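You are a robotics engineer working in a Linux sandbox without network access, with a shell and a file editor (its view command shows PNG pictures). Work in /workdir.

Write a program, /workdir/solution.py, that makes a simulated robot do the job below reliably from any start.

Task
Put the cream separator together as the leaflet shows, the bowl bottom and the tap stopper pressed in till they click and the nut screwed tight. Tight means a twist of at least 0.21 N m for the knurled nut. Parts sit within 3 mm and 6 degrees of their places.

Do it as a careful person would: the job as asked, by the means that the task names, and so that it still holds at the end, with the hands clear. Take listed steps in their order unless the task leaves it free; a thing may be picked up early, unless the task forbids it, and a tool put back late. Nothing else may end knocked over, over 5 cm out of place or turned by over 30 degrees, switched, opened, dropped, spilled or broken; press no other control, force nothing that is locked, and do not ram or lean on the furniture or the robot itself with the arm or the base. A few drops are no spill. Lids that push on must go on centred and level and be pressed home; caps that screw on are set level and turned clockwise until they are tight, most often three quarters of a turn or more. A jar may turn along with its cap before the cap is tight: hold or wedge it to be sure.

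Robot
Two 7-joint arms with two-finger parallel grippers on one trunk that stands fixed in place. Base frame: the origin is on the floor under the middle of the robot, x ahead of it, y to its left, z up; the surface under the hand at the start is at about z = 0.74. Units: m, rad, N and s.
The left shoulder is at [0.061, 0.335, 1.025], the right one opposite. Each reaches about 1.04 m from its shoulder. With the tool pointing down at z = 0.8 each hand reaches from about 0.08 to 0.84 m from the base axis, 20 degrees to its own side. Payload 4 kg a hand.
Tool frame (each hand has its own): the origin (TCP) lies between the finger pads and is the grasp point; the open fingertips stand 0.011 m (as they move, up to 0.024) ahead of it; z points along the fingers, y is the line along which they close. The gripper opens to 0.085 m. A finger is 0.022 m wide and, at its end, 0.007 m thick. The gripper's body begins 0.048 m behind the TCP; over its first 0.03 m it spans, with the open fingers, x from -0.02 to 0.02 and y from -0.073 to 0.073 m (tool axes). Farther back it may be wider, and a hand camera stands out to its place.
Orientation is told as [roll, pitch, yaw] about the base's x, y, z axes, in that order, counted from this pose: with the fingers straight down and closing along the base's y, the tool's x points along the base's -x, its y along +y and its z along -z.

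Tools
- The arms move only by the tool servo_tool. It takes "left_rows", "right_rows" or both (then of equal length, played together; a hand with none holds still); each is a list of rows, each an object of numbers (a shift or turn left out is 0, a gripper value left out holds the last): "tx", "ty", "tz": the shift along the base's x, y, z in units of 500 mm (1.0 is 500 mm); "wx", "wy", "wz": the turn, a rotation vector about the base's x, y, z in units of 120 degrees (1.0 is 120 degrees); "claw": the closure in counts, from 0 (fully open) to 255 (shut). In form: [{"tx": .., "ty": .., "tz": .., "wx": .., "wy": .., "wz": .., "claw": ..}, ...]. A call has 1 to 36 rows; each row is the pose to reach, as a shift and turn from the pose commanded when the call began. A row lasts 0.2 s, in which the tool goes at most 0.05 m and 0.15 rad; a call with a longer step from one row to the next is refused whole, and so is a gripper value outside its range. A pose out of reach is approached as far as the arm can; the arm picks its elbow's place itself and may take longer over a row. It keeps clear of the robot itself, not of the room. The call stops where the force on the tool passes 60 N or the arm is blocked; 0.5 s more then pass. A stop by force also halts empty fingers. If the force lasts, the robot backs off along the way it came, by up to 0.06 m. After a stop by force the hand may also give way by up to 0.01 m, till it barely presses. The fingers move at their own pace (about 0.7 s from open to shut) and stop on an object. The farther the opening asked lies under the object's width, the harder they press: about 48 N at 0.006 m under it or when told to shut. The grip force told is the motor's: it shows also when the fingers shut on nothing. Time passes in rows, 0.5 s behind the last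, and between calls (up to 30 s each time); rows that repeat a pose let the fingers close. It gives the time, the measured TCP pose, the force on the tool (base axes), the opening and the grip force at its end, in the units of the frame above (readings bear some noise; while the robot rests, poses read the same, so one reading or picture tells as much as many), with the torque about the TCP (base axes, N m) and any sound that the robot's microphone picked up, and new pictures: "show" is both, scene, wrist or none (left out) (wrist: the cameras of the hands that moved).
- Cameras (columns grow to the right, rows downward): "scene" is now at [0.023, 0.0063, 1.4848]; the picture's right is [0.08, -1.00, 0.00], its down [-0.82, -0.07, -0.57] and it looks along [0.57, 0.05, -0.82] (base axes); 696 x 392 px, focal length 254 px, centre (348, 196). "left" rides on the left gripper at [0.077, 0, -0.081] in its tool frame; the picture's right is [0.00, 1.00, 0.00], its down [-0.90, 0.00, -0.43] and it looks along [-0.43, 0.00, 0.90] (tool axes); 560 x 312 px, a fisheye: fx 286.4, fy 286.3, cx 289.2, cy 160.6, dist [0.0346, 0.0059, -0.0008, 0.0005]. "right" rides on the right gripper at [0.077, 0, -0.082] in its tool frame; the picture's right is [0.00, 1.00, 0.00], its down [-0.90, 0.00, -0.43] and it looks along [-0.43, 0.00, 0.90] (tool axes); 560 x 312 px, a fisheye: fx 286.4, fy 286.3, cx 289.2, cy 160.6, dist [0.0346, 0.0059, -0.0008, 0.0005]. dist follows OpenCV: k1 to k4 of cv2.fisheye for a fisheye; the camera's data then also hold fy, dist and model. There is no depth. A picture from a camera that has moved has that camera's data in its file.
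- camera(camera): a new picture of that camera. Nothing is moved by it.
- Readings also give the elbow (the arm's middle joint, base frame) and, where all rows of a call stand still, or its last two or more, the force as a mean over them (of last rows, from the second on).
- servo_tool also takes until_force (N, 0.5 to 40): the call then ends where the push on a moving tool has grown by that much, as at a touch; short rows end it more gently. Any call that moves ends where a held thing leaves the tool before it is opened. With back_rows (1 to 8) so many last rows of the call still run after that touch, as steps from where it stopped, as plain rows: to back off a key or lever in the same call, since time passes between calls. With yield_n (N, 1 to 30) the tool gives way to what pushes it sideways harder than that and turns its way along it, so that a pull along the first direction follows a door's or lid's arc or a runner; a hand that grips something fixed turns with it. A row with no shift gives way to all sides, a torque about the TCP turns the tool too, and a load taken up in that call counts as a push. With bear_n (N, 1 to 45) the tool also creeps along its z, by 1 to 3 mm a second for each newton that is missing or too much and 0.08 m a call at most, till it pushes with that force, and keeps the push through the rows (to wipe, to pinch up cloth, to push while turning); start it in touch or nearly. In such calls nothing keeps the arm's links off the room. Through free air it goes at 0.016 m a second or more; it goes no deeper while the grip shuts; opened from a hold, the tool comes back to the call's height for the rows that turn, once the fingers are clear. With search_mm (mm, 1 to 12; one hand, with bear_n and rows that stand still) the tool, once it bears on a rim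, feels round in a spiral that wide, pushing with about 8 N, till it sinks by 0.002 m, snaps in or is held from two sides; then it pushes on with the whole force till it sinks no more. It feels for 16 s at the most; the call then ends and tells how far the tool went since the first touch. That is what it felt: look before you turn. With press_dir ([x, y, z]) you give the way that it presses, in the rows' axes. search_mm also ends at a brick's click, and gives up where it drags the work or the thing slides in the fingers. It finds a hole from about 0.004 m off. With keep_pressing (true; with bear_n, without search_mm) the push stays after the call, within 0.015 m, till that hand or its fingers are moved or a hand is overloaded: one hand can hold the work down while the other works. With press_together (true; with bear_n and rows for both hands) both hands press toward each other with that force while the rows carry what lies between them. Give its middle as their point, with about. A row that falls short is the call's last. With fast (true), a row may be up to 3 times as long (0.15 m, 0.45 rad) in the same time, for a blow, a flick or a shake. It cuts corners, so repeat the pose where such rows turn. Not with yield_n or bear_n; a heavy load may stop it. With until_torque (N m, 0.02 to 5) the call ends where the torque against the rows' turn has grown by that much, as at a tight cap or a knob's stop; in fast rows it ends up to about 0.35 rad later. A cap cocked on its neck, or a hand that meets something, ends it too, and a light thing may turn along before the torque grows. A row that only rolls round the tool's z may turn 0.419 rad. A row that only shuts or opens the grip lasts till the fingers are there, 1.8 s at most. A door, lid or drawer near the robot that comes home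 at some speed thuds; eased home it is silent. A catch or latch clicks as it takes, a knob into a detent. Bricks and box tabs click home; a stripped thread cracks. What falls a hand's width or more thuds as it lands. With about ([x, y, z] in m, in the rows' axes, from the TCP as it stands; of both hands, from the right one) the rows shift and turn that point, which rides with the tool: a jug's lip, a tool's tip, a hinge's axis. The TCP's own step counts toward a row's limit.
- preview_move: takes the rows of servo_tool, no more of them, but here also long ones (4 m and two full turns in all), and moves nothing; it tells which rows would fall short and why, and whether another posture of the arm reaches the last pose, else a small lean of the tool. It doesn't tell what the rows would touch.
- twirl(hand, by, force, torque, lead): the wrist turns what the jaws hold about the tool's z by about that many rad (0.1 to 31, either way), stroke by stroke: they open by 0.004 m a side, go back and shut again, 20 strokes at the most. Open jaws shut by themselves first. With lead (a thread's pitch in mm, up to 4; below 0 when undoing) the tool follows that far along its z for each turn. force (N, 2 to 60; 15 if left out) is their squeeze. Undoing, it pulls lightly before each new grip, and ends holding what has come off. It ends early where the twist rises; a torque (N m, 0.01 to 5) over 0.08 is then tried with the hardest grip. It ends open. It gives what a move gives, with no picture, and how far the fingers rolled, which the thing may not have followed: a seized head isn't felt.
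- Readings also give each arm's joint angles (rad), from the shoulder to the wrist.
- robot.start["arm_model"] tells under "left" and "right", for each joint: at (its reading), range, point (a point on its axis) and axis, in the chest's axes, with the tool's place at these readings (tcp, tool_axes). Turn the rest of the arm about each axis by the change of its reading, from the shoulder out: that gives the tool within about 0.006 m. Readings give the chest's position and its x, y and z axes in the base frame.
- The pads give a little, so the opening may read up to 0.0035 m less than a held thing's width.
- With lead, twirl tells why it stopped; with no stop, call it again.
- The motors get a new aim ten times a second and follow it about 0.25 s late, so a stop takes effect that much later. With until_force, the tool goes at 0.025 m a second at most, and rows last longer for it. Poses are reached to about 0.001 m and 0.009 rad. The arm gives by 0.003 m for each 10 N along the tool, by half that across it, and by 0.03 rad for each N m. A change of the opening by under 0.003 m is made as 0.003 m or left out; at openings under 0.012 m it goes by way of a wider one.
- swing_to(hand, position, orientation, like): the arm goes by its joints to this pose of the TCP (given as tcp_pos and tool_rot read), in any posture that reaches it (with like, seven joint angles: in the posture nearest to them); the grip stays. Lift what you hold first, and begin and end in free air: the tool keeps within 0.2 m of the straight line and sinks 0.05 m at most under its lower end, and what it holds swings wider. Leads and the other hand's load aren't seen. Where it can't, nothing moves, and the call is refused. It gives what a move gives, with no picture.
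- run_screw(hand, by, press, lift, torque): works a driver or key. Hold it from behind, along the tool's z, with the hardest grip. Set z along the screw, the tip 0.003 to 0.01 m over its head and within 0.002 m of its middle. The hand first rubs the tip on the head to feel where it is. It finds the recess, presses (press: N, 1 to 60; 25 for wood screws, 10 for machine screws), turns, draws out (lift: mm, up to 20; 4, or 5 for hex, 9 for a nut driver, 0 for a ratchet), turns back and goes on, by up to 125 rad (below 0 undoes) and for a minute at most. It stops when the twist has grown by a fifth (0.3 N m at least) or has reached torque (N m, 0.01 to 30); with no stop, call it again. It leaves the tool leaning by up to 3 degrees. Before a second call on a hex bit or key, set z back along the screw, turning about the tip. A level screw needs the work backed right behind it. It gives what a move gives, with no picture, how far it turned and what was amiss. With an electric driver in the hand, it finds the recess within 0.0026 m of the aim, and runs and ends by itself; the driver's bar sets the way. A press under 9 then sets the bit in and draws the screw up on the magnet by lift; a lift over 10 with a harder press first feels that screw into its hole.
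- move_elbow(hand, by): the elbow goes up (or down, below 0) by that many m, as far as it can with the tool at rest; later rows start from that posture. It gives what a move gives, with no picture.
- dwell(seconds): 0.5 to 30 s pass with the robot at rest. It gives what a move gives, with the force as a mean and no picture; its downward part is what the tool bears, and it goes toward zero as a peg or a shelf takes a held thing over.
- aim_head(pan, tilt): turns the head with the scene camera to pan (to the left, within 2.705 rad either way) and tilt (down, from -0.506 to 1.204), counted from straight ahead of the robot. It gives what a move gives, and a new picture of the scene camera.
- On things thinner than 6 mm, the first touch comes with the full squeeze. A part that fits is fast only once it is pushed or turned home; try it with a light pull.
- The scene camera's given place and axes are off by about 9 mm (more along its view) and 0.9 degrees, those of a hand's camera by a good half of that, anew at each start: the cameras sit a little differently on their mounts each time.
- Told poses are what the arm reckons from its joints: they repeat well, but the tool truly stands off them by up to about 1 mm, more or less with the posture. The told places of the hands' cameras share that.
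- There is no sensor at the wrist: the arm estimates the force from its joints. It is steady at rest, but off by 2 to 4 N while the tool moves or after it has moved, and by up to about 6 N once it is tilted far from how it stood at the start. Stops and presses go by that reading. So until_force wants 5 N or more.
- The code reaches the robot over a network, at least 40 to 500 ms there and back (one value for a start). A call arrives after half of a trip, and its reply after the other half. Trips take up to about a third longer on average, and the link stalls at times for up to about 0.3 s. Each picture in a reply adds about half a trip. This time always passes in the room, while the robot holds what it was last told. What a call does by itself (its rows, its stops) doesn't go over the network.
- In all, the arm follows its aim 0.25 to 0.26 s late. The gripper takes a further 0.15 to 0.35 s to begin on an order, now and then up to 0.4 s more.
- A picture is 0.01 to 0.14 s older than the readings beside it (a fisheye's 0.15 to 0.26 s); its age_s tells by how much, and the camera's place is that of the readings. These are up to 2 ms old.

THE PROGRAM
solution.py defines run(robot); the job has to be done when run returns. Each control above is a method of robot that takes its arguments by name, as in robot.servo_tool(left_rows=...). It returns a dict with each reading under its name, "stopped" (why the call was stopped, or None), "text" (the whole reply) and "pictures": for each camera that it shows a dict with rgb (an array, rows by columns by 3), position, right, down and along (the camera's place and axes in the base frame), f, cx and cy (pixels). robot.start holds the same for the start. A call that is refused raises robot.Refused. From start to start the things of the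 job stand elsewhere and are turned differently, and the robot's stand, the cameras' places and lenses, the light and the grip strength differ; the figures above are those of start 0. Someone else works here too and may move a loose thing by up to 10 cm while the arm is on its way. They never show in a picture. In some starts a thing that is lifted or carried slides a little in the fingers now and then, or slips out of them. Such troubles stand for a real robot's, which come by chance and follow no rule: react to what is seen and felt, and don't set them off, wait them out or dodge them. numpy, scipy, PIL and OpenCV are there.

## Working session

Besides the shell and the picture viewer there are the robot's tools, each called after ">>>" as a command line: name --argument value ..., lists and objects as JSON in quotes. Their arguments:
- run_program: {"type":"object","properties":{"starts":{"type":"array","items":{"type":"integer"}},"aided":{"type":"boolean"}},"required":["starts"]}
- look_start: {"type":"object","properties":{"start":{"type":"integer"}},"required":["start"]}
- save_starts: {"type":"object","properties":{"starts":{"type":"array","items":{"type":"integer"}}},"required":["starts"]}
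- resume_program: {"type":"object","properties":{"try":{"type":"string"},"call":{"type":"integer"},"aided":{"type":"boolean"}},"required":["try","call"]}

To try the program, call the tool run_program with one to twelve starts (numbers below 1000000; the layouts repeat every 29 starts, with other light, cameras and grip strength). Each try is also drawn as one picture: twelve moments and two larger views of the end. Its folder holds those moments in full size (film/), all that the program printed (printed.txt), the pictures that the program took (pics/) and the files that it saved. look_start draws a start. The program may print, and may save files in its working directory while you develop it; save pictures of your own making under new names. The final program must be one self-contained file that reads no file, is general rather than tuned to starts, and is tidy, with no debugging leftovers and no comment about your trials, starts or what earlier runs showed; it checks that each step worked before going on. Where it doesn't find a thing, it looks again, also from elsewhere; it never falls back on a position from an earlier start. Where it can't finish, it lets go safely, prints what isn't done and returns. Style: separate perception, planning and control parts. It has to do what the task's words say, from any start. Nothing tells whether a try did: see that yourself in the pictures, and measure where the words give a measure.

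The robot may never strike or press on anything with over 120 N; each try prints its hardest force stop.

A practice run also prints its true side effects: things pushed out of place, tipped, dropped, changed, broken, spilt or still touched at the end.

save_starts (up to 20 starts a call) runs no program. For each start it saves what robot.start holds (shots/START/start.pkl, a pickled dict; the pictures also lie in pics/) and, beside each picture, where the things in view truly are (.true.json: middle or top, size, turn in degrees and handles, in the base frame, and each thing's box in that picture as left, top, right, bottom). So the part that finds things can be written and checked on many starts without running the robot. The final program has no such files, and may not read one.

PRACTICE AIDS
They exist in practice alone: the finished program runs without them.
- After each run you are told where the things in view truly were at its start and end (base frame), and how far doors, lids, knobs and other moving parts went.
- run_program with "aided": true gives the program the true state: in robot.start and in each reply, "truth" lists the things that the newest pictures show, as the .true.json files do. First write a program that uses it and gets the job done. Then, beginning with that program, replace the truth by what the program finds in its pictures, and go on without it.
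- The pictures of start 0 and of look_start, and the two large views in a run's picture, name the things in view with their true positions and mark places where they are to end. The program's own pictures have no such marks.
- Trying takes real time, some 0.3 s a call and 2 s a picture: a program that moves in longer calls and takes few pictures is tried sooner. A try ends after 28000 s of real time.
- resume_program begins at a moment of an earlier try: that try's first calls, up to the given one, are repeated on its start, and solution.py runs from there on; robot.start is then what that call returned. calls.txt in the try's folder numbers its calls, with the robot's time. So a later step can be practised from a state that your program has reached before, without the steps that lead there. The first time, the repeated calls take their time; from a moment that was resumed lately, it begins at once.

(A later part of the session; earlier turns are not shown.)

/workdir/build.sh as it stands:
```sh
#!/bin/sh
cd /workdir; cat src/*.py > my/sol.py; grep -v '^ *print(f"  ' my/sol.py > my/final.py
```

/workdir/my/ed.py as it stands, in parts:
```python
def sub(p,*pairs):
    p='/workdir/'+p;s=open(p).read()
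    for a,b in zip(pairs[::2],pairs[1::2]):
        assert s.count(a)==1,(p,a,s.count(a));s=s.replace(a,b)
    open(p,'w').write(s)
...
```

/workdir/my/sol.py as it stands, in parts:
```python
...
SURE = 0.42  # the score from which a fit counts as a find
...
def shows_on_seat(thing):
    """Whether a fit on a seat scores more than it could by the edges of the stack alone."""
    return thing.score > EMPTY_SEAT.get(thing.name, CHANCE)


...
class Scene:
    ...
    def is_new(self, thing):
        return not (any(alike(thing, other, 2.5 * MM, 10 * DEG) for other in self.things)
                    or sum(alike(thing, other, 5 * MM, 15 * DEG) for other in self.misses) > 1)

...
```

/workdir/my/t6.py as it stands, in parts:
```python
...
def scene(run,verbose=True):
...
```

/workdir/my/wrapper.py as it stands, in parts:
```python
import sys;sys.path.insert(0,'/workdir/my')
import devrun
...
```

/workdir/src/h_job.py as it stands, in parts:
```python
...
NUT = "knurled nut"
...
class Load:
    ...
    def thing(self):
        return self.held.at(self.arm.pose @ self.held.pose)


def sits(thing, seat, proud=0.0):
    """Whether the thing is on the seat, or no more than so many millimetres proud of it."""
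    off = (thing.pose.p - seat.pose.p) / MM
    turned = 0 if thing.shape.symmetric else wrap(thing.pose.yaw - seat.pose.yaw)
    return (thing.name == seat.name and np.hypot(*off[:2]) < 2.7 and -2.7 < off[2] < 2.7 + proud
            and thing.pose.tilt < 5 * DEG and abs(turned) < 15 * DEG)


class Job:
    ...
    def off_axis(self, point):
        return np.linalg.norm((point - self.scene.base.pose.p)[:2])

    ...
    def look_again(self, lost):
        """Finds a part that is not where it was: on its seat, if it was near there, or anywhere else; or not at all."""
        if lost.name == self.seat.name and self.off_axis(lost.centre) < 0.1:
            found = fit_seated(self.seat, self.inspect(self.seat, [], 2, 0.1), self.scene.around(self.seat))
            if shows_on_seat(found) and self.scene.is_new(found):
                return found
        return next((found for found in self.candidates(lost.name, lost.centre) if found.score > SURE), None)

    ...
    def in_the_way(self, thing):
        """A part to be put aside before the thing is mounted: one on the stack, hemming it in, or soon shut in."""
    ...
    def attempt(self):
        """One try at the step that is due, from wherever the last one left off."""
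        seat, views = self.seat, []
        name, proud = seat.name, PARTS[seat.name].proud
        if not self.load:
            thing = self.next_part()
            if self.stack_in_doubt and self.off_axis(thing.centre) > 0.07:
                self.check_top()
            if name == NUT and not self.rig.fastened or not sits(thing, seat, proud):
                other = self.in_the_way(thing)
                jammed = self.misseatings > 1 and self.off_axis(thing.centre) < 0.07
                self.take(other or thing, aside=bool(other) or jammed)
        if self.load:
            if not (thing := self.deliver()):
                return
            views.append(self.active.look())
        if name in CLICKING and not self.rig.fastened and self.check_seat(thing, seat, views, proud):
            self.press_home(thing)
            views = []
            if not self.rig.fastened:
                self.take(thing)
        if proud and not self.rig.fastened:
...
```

```bash
cd /workdir; cat > /tmp/e2.py <<'E'
import sys;sys.path.insert(0,'/workdir/my')
from ed import *
sub('src/h_job.py','''            if shows_on_seat(found) and self.scene.is_new(found):
''','''            if shows_on_seat(found) and self.scene.is_new(found) and (found.score > SURE or sits(found, self.seat)):
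''','''            if name == NUT and not self.rig.fastened or not sits(thing, seat, proud):
                other = self.in_the_way(thing)
                jammed = self.misseatings > 1 and self.off_axis(thing.centre) < 0.07
''','''            jammed = self.misseatings > 1 and self.off_axis(thing.centre) < 0.07
            if name == NUT and not self.rig.fastened or not sits(thing, seat, proud) or jammed:
                other = self.in_the_way(thing)
''')
E
python3 /tmp/e2.py; ./build.sh; cat my/wrapper.py; cat my/resume.txt; grep -n "" runs/039_start3001/calls.txt | sed -n '120,123p;150,156p' | cut -c1-150;  grep -n "" runs/039_start3005/calls.txt | sed -n '70,90p' | cut -c1-150
```

```text
import sys;sys.path.insert(0,'/workdir/my')
import devrun
def run(robot): devrun.run(robot)
120:120 243.6 s camera
121:121 252.9 s servo_tool
122:122 255.4 s swing_to
123:123 257.8 s servo_tool
150:150 298.3 s servo_tool
151:151 298.4 s camera
152:152 302.5 s servo_tool
153:153 303.5 s servo_tool
154:154 303.6 s camera
155:155 310.0 s servo_tool
156:156 311.0 s servo_tool
70:70 144.8 s camera
71:71 150.3 s servo_tool
72:72 155.1 s servo_tool
73:73 189.9 s servo_tool
74:74 191.3 s servo_tool
75:75 191.7 s camera
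76:76 194.8 s servo_tool
77:77 196.9 s servo_tool
78:78 197.4 s camera
79:79 200.0 s servo_tool
80:80 203.9 s servo_tool
81:81 205.3 s servo_tool
82:82 205.8 s camera
83:83 209.0 s servo_tool
84:84 211.3 s servo_tool
85:85 213.9 s servo_tool
86:86 215.3 s servo_tool
87:87 218.1 s servo_tool
88:88 219.5 s servo_tool
89:89 220.0 s camera
90:90 222.3 s servo_tool
```

```bash
cd /workdir; echo "039_start3001 1 r=[t for t in job.scene.loose if t.name=='rubber ring'][0]; r.pose=job.seat.pose; job.scene.lose(r); job.misseatings=1; job.last=3" > my/resume.txt; cat solution.py
```

```text
import sys;sys.path.insert(0,'/workdir/my')
import devrun
def run(robot): devrun.run(robot)
```

>>> resume_program --try "039_start3001" --call 154 --aided true

```text
start 3001: the program ran to its end; ended at 369 s after 39 calls; force stops 0; side effects: none; picture: runs/040_start3001/film.png
truly, at the start (base frame, m): rubber ring middle [0.653, -0.361, 0.762], turned -91.0 degrees; milk distributor middle [0.82, -0.395, 0.765], turned -77.0 degrees; cone disc middle [0.481, -0.177, 0.77], turned -91.0 degrees; cone disc middle [0.479, -0.267, 0.77], turned -91.0 degrees; cone disc middle [0.477, -0.357, 0.77], turned -91.0 degrees; cone disc middle [0.568, -0.179, 0.77], turned -91.0 degrees; cone disc middle [0.567, -0.269, 0.77], turned -91.0 degrees; cone disc middle [0.565, -0.359, 0.77], turned -91.0 degrees; necked disc middle [0.655, -0.271, 0.776], turned -91.0 degrees; bowl hood middle [0.742, -0.273, 0.781], turned -91.0 degrees; skim milk spout middle [0.85, 0.184, 0.774], turned 103.0 degrees; cream spout middle [0.547, 0.252, 0.758], turned -33.0 degrees; float chamber middle [0.582, 0.532, 0.76], turned 35.0 degrees; milk tank middle [0.878, 0.438,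 0.786], turned -37.0 degrees; bowl bottom middle [0.549, 0.025, 0.762], turned 44.0 degrees; knurled nut middle [0.704, 0.166, 0.746], turned -81.0 degrees
truly, at the end (base frame, m): rubber ring middle [0.674, 0.05, 0.846], turned -12.0 degrees; milk distributor middle [0.675, 0.05, 0.871], turned -36.0 degrees; cone disc middle [0.481, -0.177, 0.77], turned -91.0 degrees; cone disc middle [0.479, -0.267, 0.77], turned -91.0 degrees; cone disc middle [0.477, -0.357, 0.77], turned -91.0 degrees; cone disc middle [0.568, -0.179, 0.77], turned -91.0 degrees; cone disc middle [0.567, -0.269, 0.77], turned -91.0 degrees; cone disc middle [0.565, -0.359, 0.77], turned -91.0 degrees; necked disc middle [0.655, -0.271, 0.776], turned -91.0 degrees; bowl hood middle [0.742, -0.273, 0.781], turned -91.0 degrees; skim milk spout middle [0.85, 0.184, 0.774], turned 103.0 degrees; cream spout middle [0.547, 0.252, 0.758], turned -33.0 degrees; float chamber middle [0.582, 0.532, 0.76], turned 35.0 degrees; milk tank middle [0.878, 0.438, 0.786], turned -37.0 degrees; milk float middle [0.806, 0.027, 0.752], turned -125.0 degrees; bowl bottom middle [0.675, 0.05, 0.877], turned 118.0 degrees
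Not mounted: cone disc, cone disc, cone disc, cone disc, cone disc, cone disc, necked disc, bowl hood, knurled nut, skim milk spout, cream spout, float chamber, milk float, milk tank, tap stopper.
```

```bash
cd /workdir; python3 my/lg.py 040_start3001; echo "039_start3005 0 b=[t for t in job.scene.loose if t.name=='bowl bottom'][0]; job.scene.lose(b); job.last=1" > my/resume.txt
```

```text
1@120 |[-0. -0.  1.4] t5.0 yaw 0.0 s0.57
2@133 PrT c0.6 l20 h0.50 h0.57 |rests 0.2 |[-0.2 -0.2 -1.1] t0.6 yaw -0.0 s0.46
3@158 |Not mounted: cone disc, cone disc, cone disc, cone disc, con@159
3@159
```

>>> resume_program --try "039_start3005" --call 86 --aided true

```text
start 3005: the program ran to its end; ended at 329 s after 58 calls; force stops 0; side effects: none; picture: runs/041_start3005/film.png
truly, at the start (base frame, m): rubber ring middle [0.616, -0.342, 0.762], turned -88.0 degrees; milk distributor middle [0.768, -0.394, 0.765], turned 81.0 degrees; cone disc middle [0.432, -0.169, 0.77], turned -88.0 degrees; cone disc middle [0.436, -0.259, 0.77], turned -88.0 degrees; cone disc middle [0.44, -0.349, 0.77], turned -88.0 degrees; cone disc middle [0.52, -0.166, 0.77], turned -88.0 degrees; cone disc middle [0.524, -0.256, 0.77], turned -88.0 degrees; cone disc middle [0.528, -0.346, 0.77], turned -88.0 degrees; necked disc middle [0.612, -0.252, 0.776], turned -88.0 degrees; bowl hood middle [0.7, -0.248, 0.781], turned -88.0 degrees; skim milk spout middle [0.72, 0.2, 0.774], turned -6.0 degrees; cream spout middle [0.459, 0.185, 0.758], turned 7.0 degrees; float chamber middle [0.52, 0.405, 0.76], turned -117.0 degrees; milk tank middle [0.794, 0.423, 0.786], turned 9.0 degrees; milk float middle [0.508, -0.068, 0.752], turned 177.0 degrees; bowl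 bottom middle [0.82, -0.023, 0.762], turned -88.0 degrees
truly, at the end (base frame, m): rubber ring middle [0.616, -0.342, 0.762], turned -88.0 degrees; milk distributor middle [0.768, -0.394, 0.765], turned 81.0 degrees; cone disc middle [0.432, -0.169, 0.77], turned -88.0 degrees; cone disc middle [0.436, -0.259, 0.77], turned -88.0 degrees; cone disc middle [0.44, -0.349, 0.77], turned -88.0 degrees; cone disc middle [0.52, -0.166, 0.77], turned -88.0 degrees; cone disc middle [0.524, -0.256, 0.77], turned -88.0 degrees; cone disc middle [0.528, -0.346, 0.77], turned -88.0 degrees; necked disc middle [0.612, -0.252, 0.776], turned -88.0 degrees; bowl hood middle [0.7, -0.248, 0.781], turned -88.0 degrees; skim milk spout middle [0.72, 0.2, 0.774], turned -6.0 degrees; cream spout middle [0.459, 0.185, 0.758], turned 7.0 degrees; float chamber middle [0.52, 0.405, 0.76], turned -117.0 degrees; milk tank middle [0.794, 0.423, 0.786], turned 9.0 degrees; milk float middle [0.508, -0.068, 0.752], turned 177.0 degrees; bowl bottom middle [0.625, 0.05, 0.877], turned -32.0 degrees
Not mounted: rubber ring, milk distributor, cone disc, cone disc, cone disc, cone disc, cone disc, cone disc, necked disc, bowl hood, knurled nut, skim milk spout, cream spout, float chamber, milk float, milk tank, tap stopper.
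```

```bash
cd /workdir; python3 my/lg.py 041_start3005; : > my/resume.txt; rm -rf my/src_v7; cp -r src my/src_v7
```

```text
0@72 PlT c2.3 l-82 h0.57SLID h0.78 |rests 1.2 |[-0.2 -0.1 1.3] t0.2 yaw -0.0 s0.87 |pressed 20: -0.6 False |pressed 32: -1.5 True |[-0.1 -0.4 0.6] t0.3 yaw -0.0 s0.88
1@129 |Not mounted: rubber ring, milk distributor, cone disc, cone @130
1@130
```

>>> run_program --starts '[3013,3014,3015,3016,3017,3018,3019,3020,3021,3022,3023,3024]' --aided true

```text
start 3013: the program ran to its end; ended at 1379 s after 636 calls; force stops 0; side effects: none; picture: runs/042_start3013/film.png
truly, at the start (base frame, m): rubber ring middle [0.62, -0.408, 0.762], turned -85.0 degrees; milk distributor middle [0.804, -0.074, 0.765], turned 1.0 degrees; cone disc middle [0.429, -0.244, 0.77], turned -85.0 degrees; cone disc middle [0.437, -0.334, 0.77], turned -85.0 degrees; cone disc middle [0.445, -0.423, 0.77], turned -85.0 degrees; cone disc middle [0.517, -0.236, 0.77], turned -85.0 degrees; cone disc middle [0.525, -0.326, 0.77], turned -85.0 degrees; cone disc middle [0.533, -0.416, 0.77], turned -85.0 degrees; necked disc middle [0.612, -0.318, 0.776], turned -85.0 degrees; bowl hood middle [0.7, -0.31, 0.781], turned -85.0 degrees; skim milk spout middle [0.747, 0.165, 0.774], turned -172.0 degrees; cream spout middle [0.435, 0.201, 0.758], turned -101.0 degrees; float chamber middle [0.501, 0.422, 0.76], turned -107.0 degrees; milk tank middle [0.829, 0.398, 0.786], turned 130.0 degrees; milk float middle [0.745, 0.037, 0.752], turned 0.0 degrees; bowl bottom middle [0.552, -0.14, 0.762], turned -137.0 degrees
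truly, at the end (base frame, m): skim milk spout middle [0.625, 0.035, 0.865], turned -90.0 degrees; cream spout middle [0.605, 0.007, 0.91], turned -90.0 degrees; float chamber middle [0.625, 0.0, 0.941], turned -127.0 degrees; milk tank middle [0.625, 0.0, 1.0], turned 95.0 degrees; tap stopper middle [0.625, 0.0, 1.017], turned -66.0 degrees; drying board middle [0.569, -0.322, 0.76], turned -85.0 degrees
The separator is assembled.

start 3014: the program ran to its end; ended at 1312 s after 683 calls; force stops 0; side effects: none; picture: runs/042_start3014/film.png
truly, at the start (base frame, m): rubber ring middle [0.514, -0.351, 0.762], turned -91.0 degrees; milk distributor middle [0.526, -0.079, 0.765], turned -73.0 degrees; cone disc middle [0.342, -0.167, 0.77], turned -91.0 degrees; cone disc middle [0.34, -0.257, 0.77], turned -91.0 degrees; cone disc middle [0.338, -0.347, 0.77], turned -91.0 degrees; cone disc middle [0.43, -0.169, 0.77], turned -91.0 degrees; cone disc middle [0.428, -0.259, 0.77], turned -91.0 degrees; cone disc middle [0.426, -0.349, 0.77], turned -91.0 degrees; necked disc middle [0.516, -0.261, 0.776], turned -91.0 degrees; bowl hood middle [0.669, -0.265, 0.777], turned 151.0 degrees; skim milk spout middle [0.756, 0.2, 0.774], turned -166.0 degrees; cream spout middle [0.369, 0.196, 0.758], turned -53.0 degrees; float chamber middle [0.368, 0.407, 0.76], turned 116.0 degrees; milk tank middle [0.603, 0.433, 0.786], turned 106.0 degrees; milk float middle [0.351, 0.046, 0.752], turned 111.0 degrees; bowl bottom middle [0.633, -0.091, 0.761], turned -74.0 degrees
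truly, at the end (base frame, m): skim milk spout middle [0.526, 0.084, 0.865], turned -90.0 degrees; cream spout middle [0.505, 0.058, 0.91], turned -90.0 degrees; float chamber middle [0.526, 0.05, 0.941], turned 98.0 degrees; milk tank middle [0.526, 0.05, 1.0], turned 64.0 degrees; tap stopper middle [0.526, 0.05, 1.017], turned 66.0 degrees
Step 2: the rubber ring is not where it was.
Step 11: the bowl hood is not where it was.
The separator is assembled.

start 3015: the program ran to its end; ended at 1496 s after 632 calls; force stops 1, the hardest at 60 N; side effects: none; picture: runs/042_start3015/film.png
truly, at the start (base frame, m): rubber ring middle [0.569, -0.346, 0.762], turned -100.0 degrees; milk distributor middle [0.658, -0.012, 0.774], turned 163.0 degrees; cone disc middle [0.427, -0.139, 0.77], turned -100.0 degrees; cone disc middle [0.412, -0.227, 0.77], turned -100.0 degrees; cone disc middle [0.396, -0.316, 0.77], turned -100.0 degrees; cone disc middle [0.514, -0.154, 0.77], turned -100.0 degrees; cone disc middle [0.498, -0.243, 0.77], turned -100.0 degrees; cone disc middle [0.483, -0.331, 0.77], turned -100.0 degrees; necked disc middle [0.585, -0.258, 0.776], turned -100.0 degrees; bowl hood middle [0.718, -0.377, 0.777], turned -11.0 degrees; skim milk spout middle [0.793, 0.158, 0.774], turned 140.0 degrees; cream spout middle [0.46, 0.24, 0.758], turned -148.0 degrees; float chamber middle [0.436, 0.45, 0.76], turned -78.0 degrees; milk tank middle [0.731, 0.409, 0.786], turned -123.0 degrees; milk float middle [0.441, 0.075, 0.752], turned 45.0 degrees; bowl bottom middle [0.699, -0.17, 0.767], turned -8.0 degrees
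truly, at the end (base frame, m): skim milk spout middle [0.577, 0.084, 0.865], turned -92.0 degrees; cream spout middle [0.554, 0.057, 0.91], turned -91.0 degrees; float chamber middle [0.574, 0.05, 0.941], turned -112.0 degrees; milk tank middle [0.575, 0.05, 1.0], turned -161.0 degrees; tap stopper middle [0.575, 0.05, 1.017], turned -84.0 degrees
Step 14: the fingers did not close on the cream spout.
The separator is assembled.

start 3016: the program ran to its end; ended at 1234 s after 643 calls; force stops 0; side effects: none; picture: runs/042_start3016/film.png
truly, at the start (base frame, m): rubber ring middle [0.552, -0.4, 0.762], turned -91.0 degrees; milk distributor middle [0.695, 0.097, 0.765], turned -69.0 degrees; cone disc middle [0.38, -0.216, 0.77], turned -91.0 degrees; cone disc middle [0.378, -0.306, 0.77], turned -91.0 degrees; cone disc middle [0.376, -0.396, 0.77], turned -91.0 degrees; cone disc middle [0.468, -0.218, 0.77], turned -91.0 degrees; cone disc middle [0.466, -0.308, 0.77], turned -91.0 degrees; cone disc middle [0.464, -0.398, 0.77], turned -91.0 degrees; necked disc middle [0.554, -0.31, 0.776], turned -91.0 degrees; bowl hood middle [0.706, -0.307, 0.777], turned 7.0 degrees; skim milk spout middle [0.847, 0.098, 0.774], turned 170.0 degrees; cream spout middle [0.486, 0.167, 0.758], turned 177.0 degrees; float chamber middle [0.43, 0.329, 0.76], turned 94.0 degrees; milk tank middle [0.66, 0.465, 0.786], turned 3.0 degrees; milk float middle [0.719, -0.131, 0.752], turned -86.0 degrees; bowl bottom middle [0.412, -0.06, 0.762], turned -150.0 degrees
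truly, at the end (base frame, m): skim milk spout middle [0.575, 0.035, 0.865], turned -89.0 degrees; cream spout middle [0.555, 0.007, 0.91], turned -91.0 degrees; float chamber middle [0.575, 0.0, 0.941], turned 61.0 degrees; milk tank middle [0.576, -0.001, 1.0], turned -33.0 degrees; tap stopper middle [0.576, -0.001, 1.017], turned -89.0 degrees; drying board middle [0.511, -0.309, 0.76], turned -91.0 degrees
The separator is assembled.

start 3017: the program ran to its end; ended at 1388 s after 689 calls; force stops 0; side effects: none; picture: runs/042_start3017/film.png
truly, at the start (base frame, m): rubber ring middle [0.721, -0.487, 0.762], turned -90.0 degrees; milk distributor middle [0.836, -0.083, 0.765], turned 3.0 degrees; cone disc middle [0.545, -0.307, 0.77], turned -90.0 degrees; cone disc middle [0.545, -0.397, 0.77], turned -90.0 degrees; cone disc middle [0.545, -0.487, 0.77], turned -90.0 degrees; cone disc middle [0.633, -0.307, 0.77], turned -90.0 degrees; cone disc middle [0.633, -0.397, 0.77], turned -90.0 degrees; cone disc middle [0.633, -0.487, 0.77], turned -90.0 degrees; necked disc middle [0.721, -0.397, 0.776], turned -90.0 degrees; bowl hood middle [0.791, -0.201, 0.771], turned -142.0 degrees; skim milk spout middle [0.726, 0.115, 0.774], turned -178.0 degrees; cream spout middle [0.507, 0.155, 0.758], turned 50.0 degrees; float chamber middle [0.529, 0.347, 0.76], turned -100.0 degrees; milk tank middle [0.767, 0.345, 0.786], turned 153.0 degrees; milk float middle [0.647, -0.204, 0.752], turned 173.0 degrees; bowl bottom middle [0.498, -0.07, 0.762], turned 180.0 degrees
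truly, at the end (base frame, m): skim milk spout middle [0.675, -0.016, 0.865], turned -90.0 degrees; cream spout middle [0.654, -0.043, 0.91], turned -90.0 degrees; float chamber middle [0.675, -0.05, 0.941], turned -60.0 degrees; milk tank middle [0.675, -0.05, 1.0], turned 118.0 degrees; tap stopper middle [0.675, -0.05, 1.017], turned -160.0 degrees
Step 14: the cream spout slipped out of the fingers.
Step 15: the float chamber slipped out of the fingers.
The separator is assembled.

start 3018: the program ran to its end; ended at 1322 s after 677 calls; force stops 0; side effects: none; picture: runs/042_start3018/film.png
truly, at the start (base frame, m): rubber ring middle [0.521, -0.285, 0.762], turned -90.0 degrees; milk distributor middle [0.646, -0.025, 0.765], turned 91.0 degrees; cone disc middle [0.345, -0.105, 0.77], turned -90.0 degrees; cone disc middle [0.345, -0.195, 0.77], turned -90.0 degrees; cone disc middle [0.345, -0.285, 0.77], turned -90.0 degrees; cone disc middle [0.433, -0.105, 0.77], turned -90.0 degrees; cone disc middle [0.433, -0.195, 0.77], turned -90.0 degrees; cone disc middle [0.433, -0.285, 0.77], turned -90.0 degrees; necked disc middle [0.521, -0.195, 0.776], turned -90.0 degrees; bowl hood middle [0.618, -0.4, 0.771], turned 124.0 degrees; skim milk spout middle [0.654, 0.242, 0.774], turned 150.0 degrees; cream spout middle [0.378, 0.228, 0.758], turned 101.0 degrees; float chamber middle [0.349, 0.412, 0.76], turned 19.0 degrees; milk tank middle [0.557, 0.51, 0.786], turned -10.0 degrees; milk float middle [0.647, 0.074, 0.752], turned -43.0 degrees; bowl bottom middle [0.527, -0.056, 0.766], turned 90.0 degrees
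truly, at the end (base frame, m): skim milk spout middle [0.526, 0.134, 0.865], turned -91.0 degrees; cream spout middle [0.504, 0.107, 0.91], turned -90.0 degrees; float chamber middle [0.525, 0.099, 0.941], turned -10.0 degrees; milk tank middle [0.525, 0.1, 1.0], turned -53.0 degrees; tap stopper middle [0.525, 0.1, 1.017], turned -115.0 degrees
Step 2: the rubber ring slipped out of the fingers.
Step 11: the bowl hood caught on its way down.
The separator is assembled.

start 3019: the program ran to its end; ended at 1241 s after 604 calls; force stops 0; side effects: none; picture: runs/042_start3019/film.png
truly, at the start (base frame, m): rubber ring middle [0.671, -0.385, 0.762], turned -90.0 degrees; milk distributor middle [0.889, -0.034, 0.765], turned 171.0 degrees; cone disc middle [0.495, -0.205, 0.77], turned -90.0 degrees; cone disc middle [0.495, -0.295, 0.77], turned -90.0 degrees; cone disc middle [0.495, -0.385, 0.77], turned -90.0 degrees; cone disc middle [0.583, -0.205, 0.77], turned -90.0 degrees; cone disc middle [0.583, -0.295, 0.77], turned -90.0 degrees; cone disc middle [0.583, -0.385, 0.77], turned -90.0 degrees; necked disc middle [0.671, -0.295, 0.776], turned -90.0 degrees; bowl hood middle [0.815, -0.45, 0.776], turned 109.0 degrees; skim milk spout middle [0.878, 0.105, 0.774], turned -160.0 degrees; cream spout middle [0.557, 0.163, 0.758], turned 87.0 degrees; float chamber middle [0.519, 0.434, 0.76], turned 22.0 degrees; milk tank middle [0.757, 0.404, 0.786], turned 151.0 degrees; milk float middle [0.48, -0.106, 0.752], turned 166.0 degrees; bowl bottom middle [0.609, -0.124, 0.762], turned -99.0 degrees
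truly, at the end (base frame, m): skim milk spout middle [0.675, 0.034, 0.865], turned -90.0 degrees; cream spout middle [0.654, 0.007, 0.91], turned -90.0 degrees; float chamber middle [0.675, 0.0, 0.941], turned 11.0 degrees; milk tank middle [0.675, 0.0, 1.0], turned 117.0 degrees; tap stopper middle [0.675, 0.0, 1.017], turned 172.0 degrees
The separator is assembled.

start 3020: the program ran to its end; ended at 1353 s after 641 calls; force stops 0; side effects: none; picture: runs/042_start3020/film.png
truly, at the start (base frame, m): rubber ring middle [0.62, -0.418, 0.762], turned -86.0 degrees; milk distributor middle [0.734, 0.048, 0.765], turned -112.0 degrees; cone disc middle [0.433, -0.25, 0.77], turned -86.0 degrees; cone disc middle [0.439, -0.34, 0.77], turned -86.0 degrees; cone disc middle [0.445, -0.43, 0.77], turned -86.0 degrees; cone disc middle [0.521, -0.244, 0.77], turned -86.0 degrees; cone disc middle [0.527, -0.334, 0.77], turned -86.0 degrees; cone disc middle [0.533, -0.424, 0.77], turned -86.0 degrees; necked disc middle [0.614, -0.328, 0.776], turned -86.0 degrees; bowl hood middle [0.78, -0.109, 0.771], turned 117.0 degrees; skim milk spout middle [0.763, 0.184, 0.774], turned 173.0 degrees; cream spout middle [0.483, 0.173, 0.758], turned 145.0 degrees; float chamber middle [0.545, 0.387, 0.76], turned 91.0 degrees; milk tank middle [0.749, 0.374, 0.786], turned 169.0 degrees; milk float middle [0.471, -0.061, 0.752], turned 140.0 degrees; bowl bottom middle [0.82, -0.503, 0.761], turned -7.0 degrees
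truly, at the end (base frame, m): skim milk spout middle [0.625, 0.035, 0.865], turned -90.0 degrees; cream spout middle [0.605, 0.007, 0.91], turned -90.0 degrees; float chamber middle [0.626, 0.0, 0.941], turned 82.0 degrees; milk tank middle [0.626, 0.0, 1.0], turned 127.0 degrees; tap stopper middle [0.626, 0.0, 1.017], turned 65.0 degrees; drying board middle [0.571, -0.331, 0.76], turned -86.0 degrees
The separator is assembled.

start 3021: the program ran to its end; ended at 1281 s after 640 calls; force stops 0; side effects: none; picture: runs/042_start3021/film.png
truly, at the start (base frame, m): rubber ring middle [0.506, -0.447, 0.762], turned -92.0 degrees; milk distributor middle [0.663, -0.134, 0.765], turned -93.0 degrees; cone disc middle [0.336, -0.261, 0.77], turned -92.0 degrees; cone disc middle [0.333, -0.351, 0.77], turned -92.0 degrees; cone disc middle [0.33, -0.441, 0.77], turned -92.0 degrees; cone disc middle [0.424, -0.264, 0.77], turned -92.0 degrees; cone disc middle [0.421, -0.354, 0.77], turned -92.0 degrees; cone disc middle [0.418, -0.444, 0.77], turned -92.0 degrees; necked disc middle [0.509, -0.357, 0.776], turned -92.0 degrees; bowl hood middle [0.468, -0.158, 0.777], turned 154.0 degrees; skim milk spout middle [0.607, 0.143, 0.774], turned -104.0 degrees; cream spout middle [0.403, 0.118, 0.758], turned 21.0 degrees; float chamber middle [0.352, 0.3, 0.76], turned -92.0 degrees; milk tank middle [0.629, 0.352, 0.786], turned 89.0 degrees; milk float middle [0.395, -0.036, 0.752], turned 174.0 degrees; bowl bottom middle [0.683, -0.018, 0.762], turned 61.0 degrees
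truly, at the end (base frame, m): skim milk spout middle [0.526, -0.015, 0.865], turned -90.0 degrees; cream spout middle [0.504, -0.043, 0.91], turned -89.0 degrees; float chamber middle [0.526, -0.049, 0.941], turned -96.0 degrees; milk tank middle [0.526, -0.05, 1.0], turned 40.0 degrees; tap stopper middle [0.526, -0.05, 1.017], turned -129.0 degrees; drying board middle [0.466, -0.356, 0.76], turned -92.0 degrees
Step 14: the cream spout slipped out of the fingers.
The separator is assembled.

start 3022: the program ran to its end; ended at 1352 s after 694 calls; force stops 0; side effects: none; picture: runs/042_start3022/film.png
truly, at the start (base frame, m): rubber ring middle [0.555, -0.471, 0.762], turned -89.0 degrees; milk distributor middle [0.478, -0.038, 0.771], turned -13.0 degrees; cone disc middle [0.376, -0.294, 0.77], turned -89.0 degrees; cone disc middle [0.377, -0.384, 0.77], turned -89.0 degrees; cone disc middle [0.379, -0.474, 0.77], turned -89.0 degrees; cone disc middle [0.464, -0.293, 0.77], turned -89.0 degrees; cone disc middle [0.465, -0.383, 0.77], turned -89.0 degrees; cone disc middle [0.467, -0.473, 0.77], turned -89.0 degrees; necked disc middle [0.553, -0.381, 0.776], turned -89.0 degrees; bowl hood middle [0.755, -0.061, 0.771], turned 75.0 degrees; skim milk spout middle [0.737, 0.116, 0.774], turned -178.0 degrees; cream spout middle [0.455, 0.136, 0.758], turned 18.0 degrees; float chamber middle [0.364, 0.341, 0.76], turned -116.0 degrees; milk tank middle [0.603, 0.371, 0.786], turned -120.0 degrees; milk float middle [0.38, -0.165, 0.752], turned -15.0 degrees; bowl bottom middle [0.49, -0.127, 0.762], turned 166.0 degrees
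truly, at the end (base frame, m): skim milk spout middle [0.575, -0.015, 0.865], turned -90.0 degrees; cream spout middle [0.555, -0.043, 0.91], turned -90.0 degrees; float chamber middle [0.575, -0.05, 0.941], turned -93.0 degrees; milk tank middle [0.575, -0.051, 1.0], turned -167.0 degrees; tap stopper middle [0.575, -0.051, 1.017], turned -81.0 degrees; drying board middle [0.51, -0.382, 0.76], turned -89.0 degrees
Step 18: the tap stopper slipped out of the fingers.
The separator is assembled.

start 3023: the program ran to its end; ended at 1293 s after 508 calls; force stops 0; side effects: none; picture: runs/042_start3023/film.png
truly, at the start (base frame, m): rubber ring middle [0.561, -0.403, 0.762], turned -96.0 degrees; milk distributor middle [0.736, -0.006, 0.765], turned 92.0 degrees; cone disc middle [0.405, -0.205, 0.77], turned -96.0 degrees; cone disc middle [0.396, -0.295, 0.77], turned -96.0 degrees; cone disc middle [0.386, -0.384, 0.77], turned -96.0 degrees; cone disc middle [0.493, -0.215, 0.77], turned -96.0 degrees; cone disc middle [0.483, -0.304, 0.77], turned -96.0 degrees; cone disc middle [0.474, -0.394, 0.77], turned -96.0 degrees; necked disc middle [0.571, -0.313, 0.776], turned -96.0 degrees; bowl hood middle [0.723, -0.248, 0.778], turned -29.0 degrees; skim milk spout middle [0.786, 0.145, 0.774], turned -161.0 degrees; cream spout middle [0.442, 0.133, 0.758], turned -132.0 degrees; float chamber middle [0.383, 0.36, 0.76], turned 158.0 degrees; milk tank middle [0.603, 0.424, 0.786], turned -139.0 degrees; milk float middle [0.619, 0.156, 0.752], turned 50.0 degrees; bowl bottom middle [0.511, -0.122, 0.767], turned -64.0 degrees
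truly, at the end (base frame, m): rubber ring middle [0.575, 0.0, 0.845], turned -68.0 degrees; milk distributor middle [0.575, 0.0, 0.871], turned 97.0 degrees; cone disc middle [0.575, 0.0, 0.863], turned -82.0 degrees; cone disc middle [0.575, 0.001, 0.871], turned -74.0 degrees; cone disc middle [0.575, 0.001, 0.879], turned -50.0 degrees; cone disc middle [0.575, 0.0, 0.859], turned -86.0 degrees; cone disc middle [0.575, 0.0, 0.867], turned -74.0 degrees; cone disc middle [0.575, 0.001, 0.875], turned -59.0 degrees; necked disc middle [0.575, 0.001, 0.889], turned -70.0 degrees; bowl hood middle [0.641, -0.146, 0.771], turned -51.0 degrees; skim milk spout middle [0.786, 0.145, 0.774], turned -161.0 degrees; cream spout middle [0.442, 0.133, 0.758], turned -132.0 degrees; float chamber middle [0.383, 0.36, 0.76], turned 158.0 degrees; milk tank middle [0.603, 0.424, 0.786], turned -139.0 degrees; milk float middle [0.619, 0.156, 0.752], turned 50.0 degrees; bowl bottom middle [0.575, 0.0, 0.877], turned -106.0 degrees
Step 11: the bowl hood slipped out of the fingers.
Step 11: no grip on the bowl hood has room.
Step 11: no grip on the bowl hood has room.
Step 11: no grip on the bowl hood has room.
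Step 11: no grip on the bowl hood has room.
Step 11: no grip on the bowl hood has room.
Step 11: no grip on the bowl hood has room.
Step 11: no grip on the bowl hood has room.
Step 11: no grip on the bowl hood has room.
Step 11: no grip on the bowl hood has room.
Step 11: no grip on the bowl hood has room.
Step 11: no grip on the bowl hood has room.
Step 11: no grip on the bowl hood has room.
Step 11: no grip on the bowl hood has room.
Step 11: no grip on the bowl hood has room.
Step 11: no grip on the bowl hood has room.
Step 11: no grip on the bowl hood has room.
Step 11: no grip on the bowl hood has room.
Step 11: no grip on the bowl hood has room.
Step 11: no grip on the bowl hood has room.
FAILED bowl hood the bowl hood will not go into its place
Not mounted: bowl hood, knurled nut, skim milk spout, cream spout, float chamber, milk float, milk tank, tap stopper.

start 3024: the program ran to its end; ended at 1137 s after 595 calls; force stops 0; side effects: none; picture: runs/042_start3024/film.png
truly, at the start (base frame, m): rubber ring middle [0.521, -0.335, 0.762], turned -90.0 degrees; milk distributor middle [0.689, -0.289, 0.765], turned -92.0 degrees; cone disc middle [0.345, -0.155, 0.77], turned -90.0 degrees; cone disc middle [0.345, -0.245, 0.77], turned -90.0 degrees; cone disc middle [0.345, -0.335, 0.77], turned -90.0 degrees; cone disc middle [0.433, -0.155, 0.77], turned -90.0 degrees; cone disc middle [0.433, -0.245, 0.77], turned -90.0 degrees; cone disc middle [0.433, -0.335, 0.77], turned -90.0 degrees; necked disc middle [0.521, -0.245, 0.776], turned -90.0 degrees; bowl hood middle [0.625, -0.179, 0.781], turned 131.0 degrees; skim milk spout middle [0.725, 0.171, 0.774], turned -141.0 degrees; cream spout middle [0.373, 0.318,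 0.758], turned -81.0 degrees; float chamber middle [0.367, 0.517, 0.76], turned -2.0 degrees; milk tank middle [0.589, 0.441, 0.786], turned 7.0 degrees; milk float middle [0.35, 0.081, 0.752], turned 87.0 degrees; bowl bottom middle [0.472, -0.074, 0.768], turned -89.0 degrees
truly, at the end (base frame, m): skim milk spout middle [0.525, 0.084, 0.865], turned -90.0 degrees; cream spout middle [0.505, 0.057, 0.91], turned -90.0 degrees; float chamber middle [0.526, 0.05, 0.941], turned -70.0 degrees; milk tank middle [0.525, 0.05, 1.0], turned -30.0 degrees; tap stopper middle [0.525, 0.05, 1.017], turned -128.0 degrees
The separator is assembled.
```

```bash
cd /workdir; python3 my/lg.py 042_start3023 345 400 | cut -c1-200; python3 my/lg.py 042_start3023 400 440 | grep -v "rest \|^[0-9]" | head -20
```

```text
346 t617 r7 p[679.9 -247.1 932.6] F[-1.  0.9 0.1] g85.2
349 t623 r17 p[716.1 -236.  937.3] F[-0.1 0.7 0.7] g85.2
  rest bowl hood True s0.57 p[716.2 -247.3 747.2] d[-0.3 -0.6 -1.7] t12.8
  rest tap stopper True s0.82 p[677.4 -413.  756.1] d[-0.4 -1.3 -2.6] t86.1
  plan bowl hood right finalTrue c0.2 lean20 tilt7/20 drop0 h55 0s
352 t629 r18 p[727.1 -248.6 865.2] F[0.3 0.2 1.2] g56.4
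  rest bowl hood True s0.61 p[716.2 -247.5 747. ] d[0. -0.2 -0.1] t12.7
  rest tap stopper True s0.83 p[677.5 -413.3 755.5] d[0.1 -0.4 -0.6] t86.0
355 t633 r4 {until_force: 10.0} p[726.9 -249.1 819.5] F[0.8 1.3 1.5] g56.4
356 t635 r1 p[727.2 -248.8 820. ] F[0.8 1.3 1.4] g38.4
357 t637 r3 {until_force: 18.0} p[727.5 -248.5 865.1] F[-0.4 1.8 -1.6] g38.4
  held bowl hood s0.61 d[-0. -0. -0.1] r[0. 0. 0.]
360 t642 r20 p[647.3 -124.2 1015.1] F[0.8 -0.1 0.5] g32.0 STOP r13 the held thing left the tool; the commanded pose is now th heard: thud
## Step 11: the bowl hood slipped out of the fingers.
362 t645 r3 p[589. -156.7 1092.7] F[0.5 0. 0.5] g85.2
365 t649 r5 p[484.3 -123.3 1052. ] F[0.2 0.1 0.6] g85.2
368 t654 r13 p[647.8 -286.3 1051.9] F[-0.4 -1.7 -1. ] g85.2
  rest knurled nut True s0.79 p[759.8 -97.1 740. ] d[-0.7 -0.2 -0. ] t0.0
  search bowl hood OpenGround 1s s0.26 c[641.1 -143.8 783.4] t2
  search bowl hood OpenGround 15s s0.61 c[641.1 -146.3 772.4] t121
371 t675 r17 p[652. -152.9 932. ] F[-0.7 0.2 -1.1] g85.2
374 t680 r13 p[634.3 -157.8 931.5] F[-0.2 -0.2 -0.1] g85.2
  found bowl hood True s0.61 c[641.6 -146.4 771.3] t120
377 t687 r19 p[553.8 -31.5 991.4] F[0.6 0.7 -0.1] g85.2
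381 t694 r17 p[575.4  -4.9 1002.6] F[-0.1 -0.5 0.2] g85.2
##  necked disc: seen at [-0.2 0.9 0.3] tilt 0.8 yaw 0.0 score 0.71
## ASIDE None 6s
384 t704 r9 p[652.7 -153.4 930.5] F[-0.9 1.7 0.6] g85.2
387 t709 r13 p[635. -158.2 931. ] F[0.3 0.2 -0.5] g85.2
  rest bowl hood True s0.61 p[658.7 -126.1 787.2] d[0.2 -0.1 0.3] t120.5
  noplan bowl hood 11s
  noplan bowl hood 14s
## Step 11: no grip on the bowl hood has room.
## ASIDE None 6s
390 t734 r13 p[652.7 -153.5 931.4] F[-0.3 -0.2 -0.2] g85.2
393 t739 r13 p[647.8 -135.6 930.3] F[-0.1 -0.1 0.1] g85.2
  rest bowl hood True s0.58 p[658.4 -126.  786.5] d[-0.3 0.1 -0.7] t120.5
  noplan bowl hood 13s
  noplan bowl hood 16s
## Step 11: no grip on the bowl hood has room.
## ASIDE None 6s
396 t767 r13 p[652.3 -152.8 930. ] F[-0.6 1.4 -0.3] g85.2
399 t772 r13 p[594.5 -226.9 901.7] F[-0.5 -0.4 -0.7] g85.2
  rest bowl hood True s0.58 p[658.6 -126.  786.5] d[0.2 -0. -0. ] t120.3
  noplan bowl hood 13s
  noplan bowl hood 17s
## Step 11: no grip on the bowl hood has room.
## ASIDE None 7s
  noplan bowl hood 13s
  noplan bowl hood 17s
## Step 11: no grip on the bowl hood has room.
## ASIDE None 7s
  noplan bowl hood 13s
  noplan bowl hood 16s
## Step 11: no grip on the bowl hood has room.
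## ASIDE None 6s
  noplan bowl hood 12s
  noplan bowl hood 15s
## Step 11: no grip on the bowl hood has room.
## ASIDE None 6s
  noplan bowl hood 13s
  noplan bowl hood 16s
## Step 11: no grip on the bowl hood has room.
## ASIDE None 6s
  noplan bowl hood 12s
  noplan bowl hood 16s
## Step 11: no grip on the bowl hood has room.
## ASIDE None 6s
```

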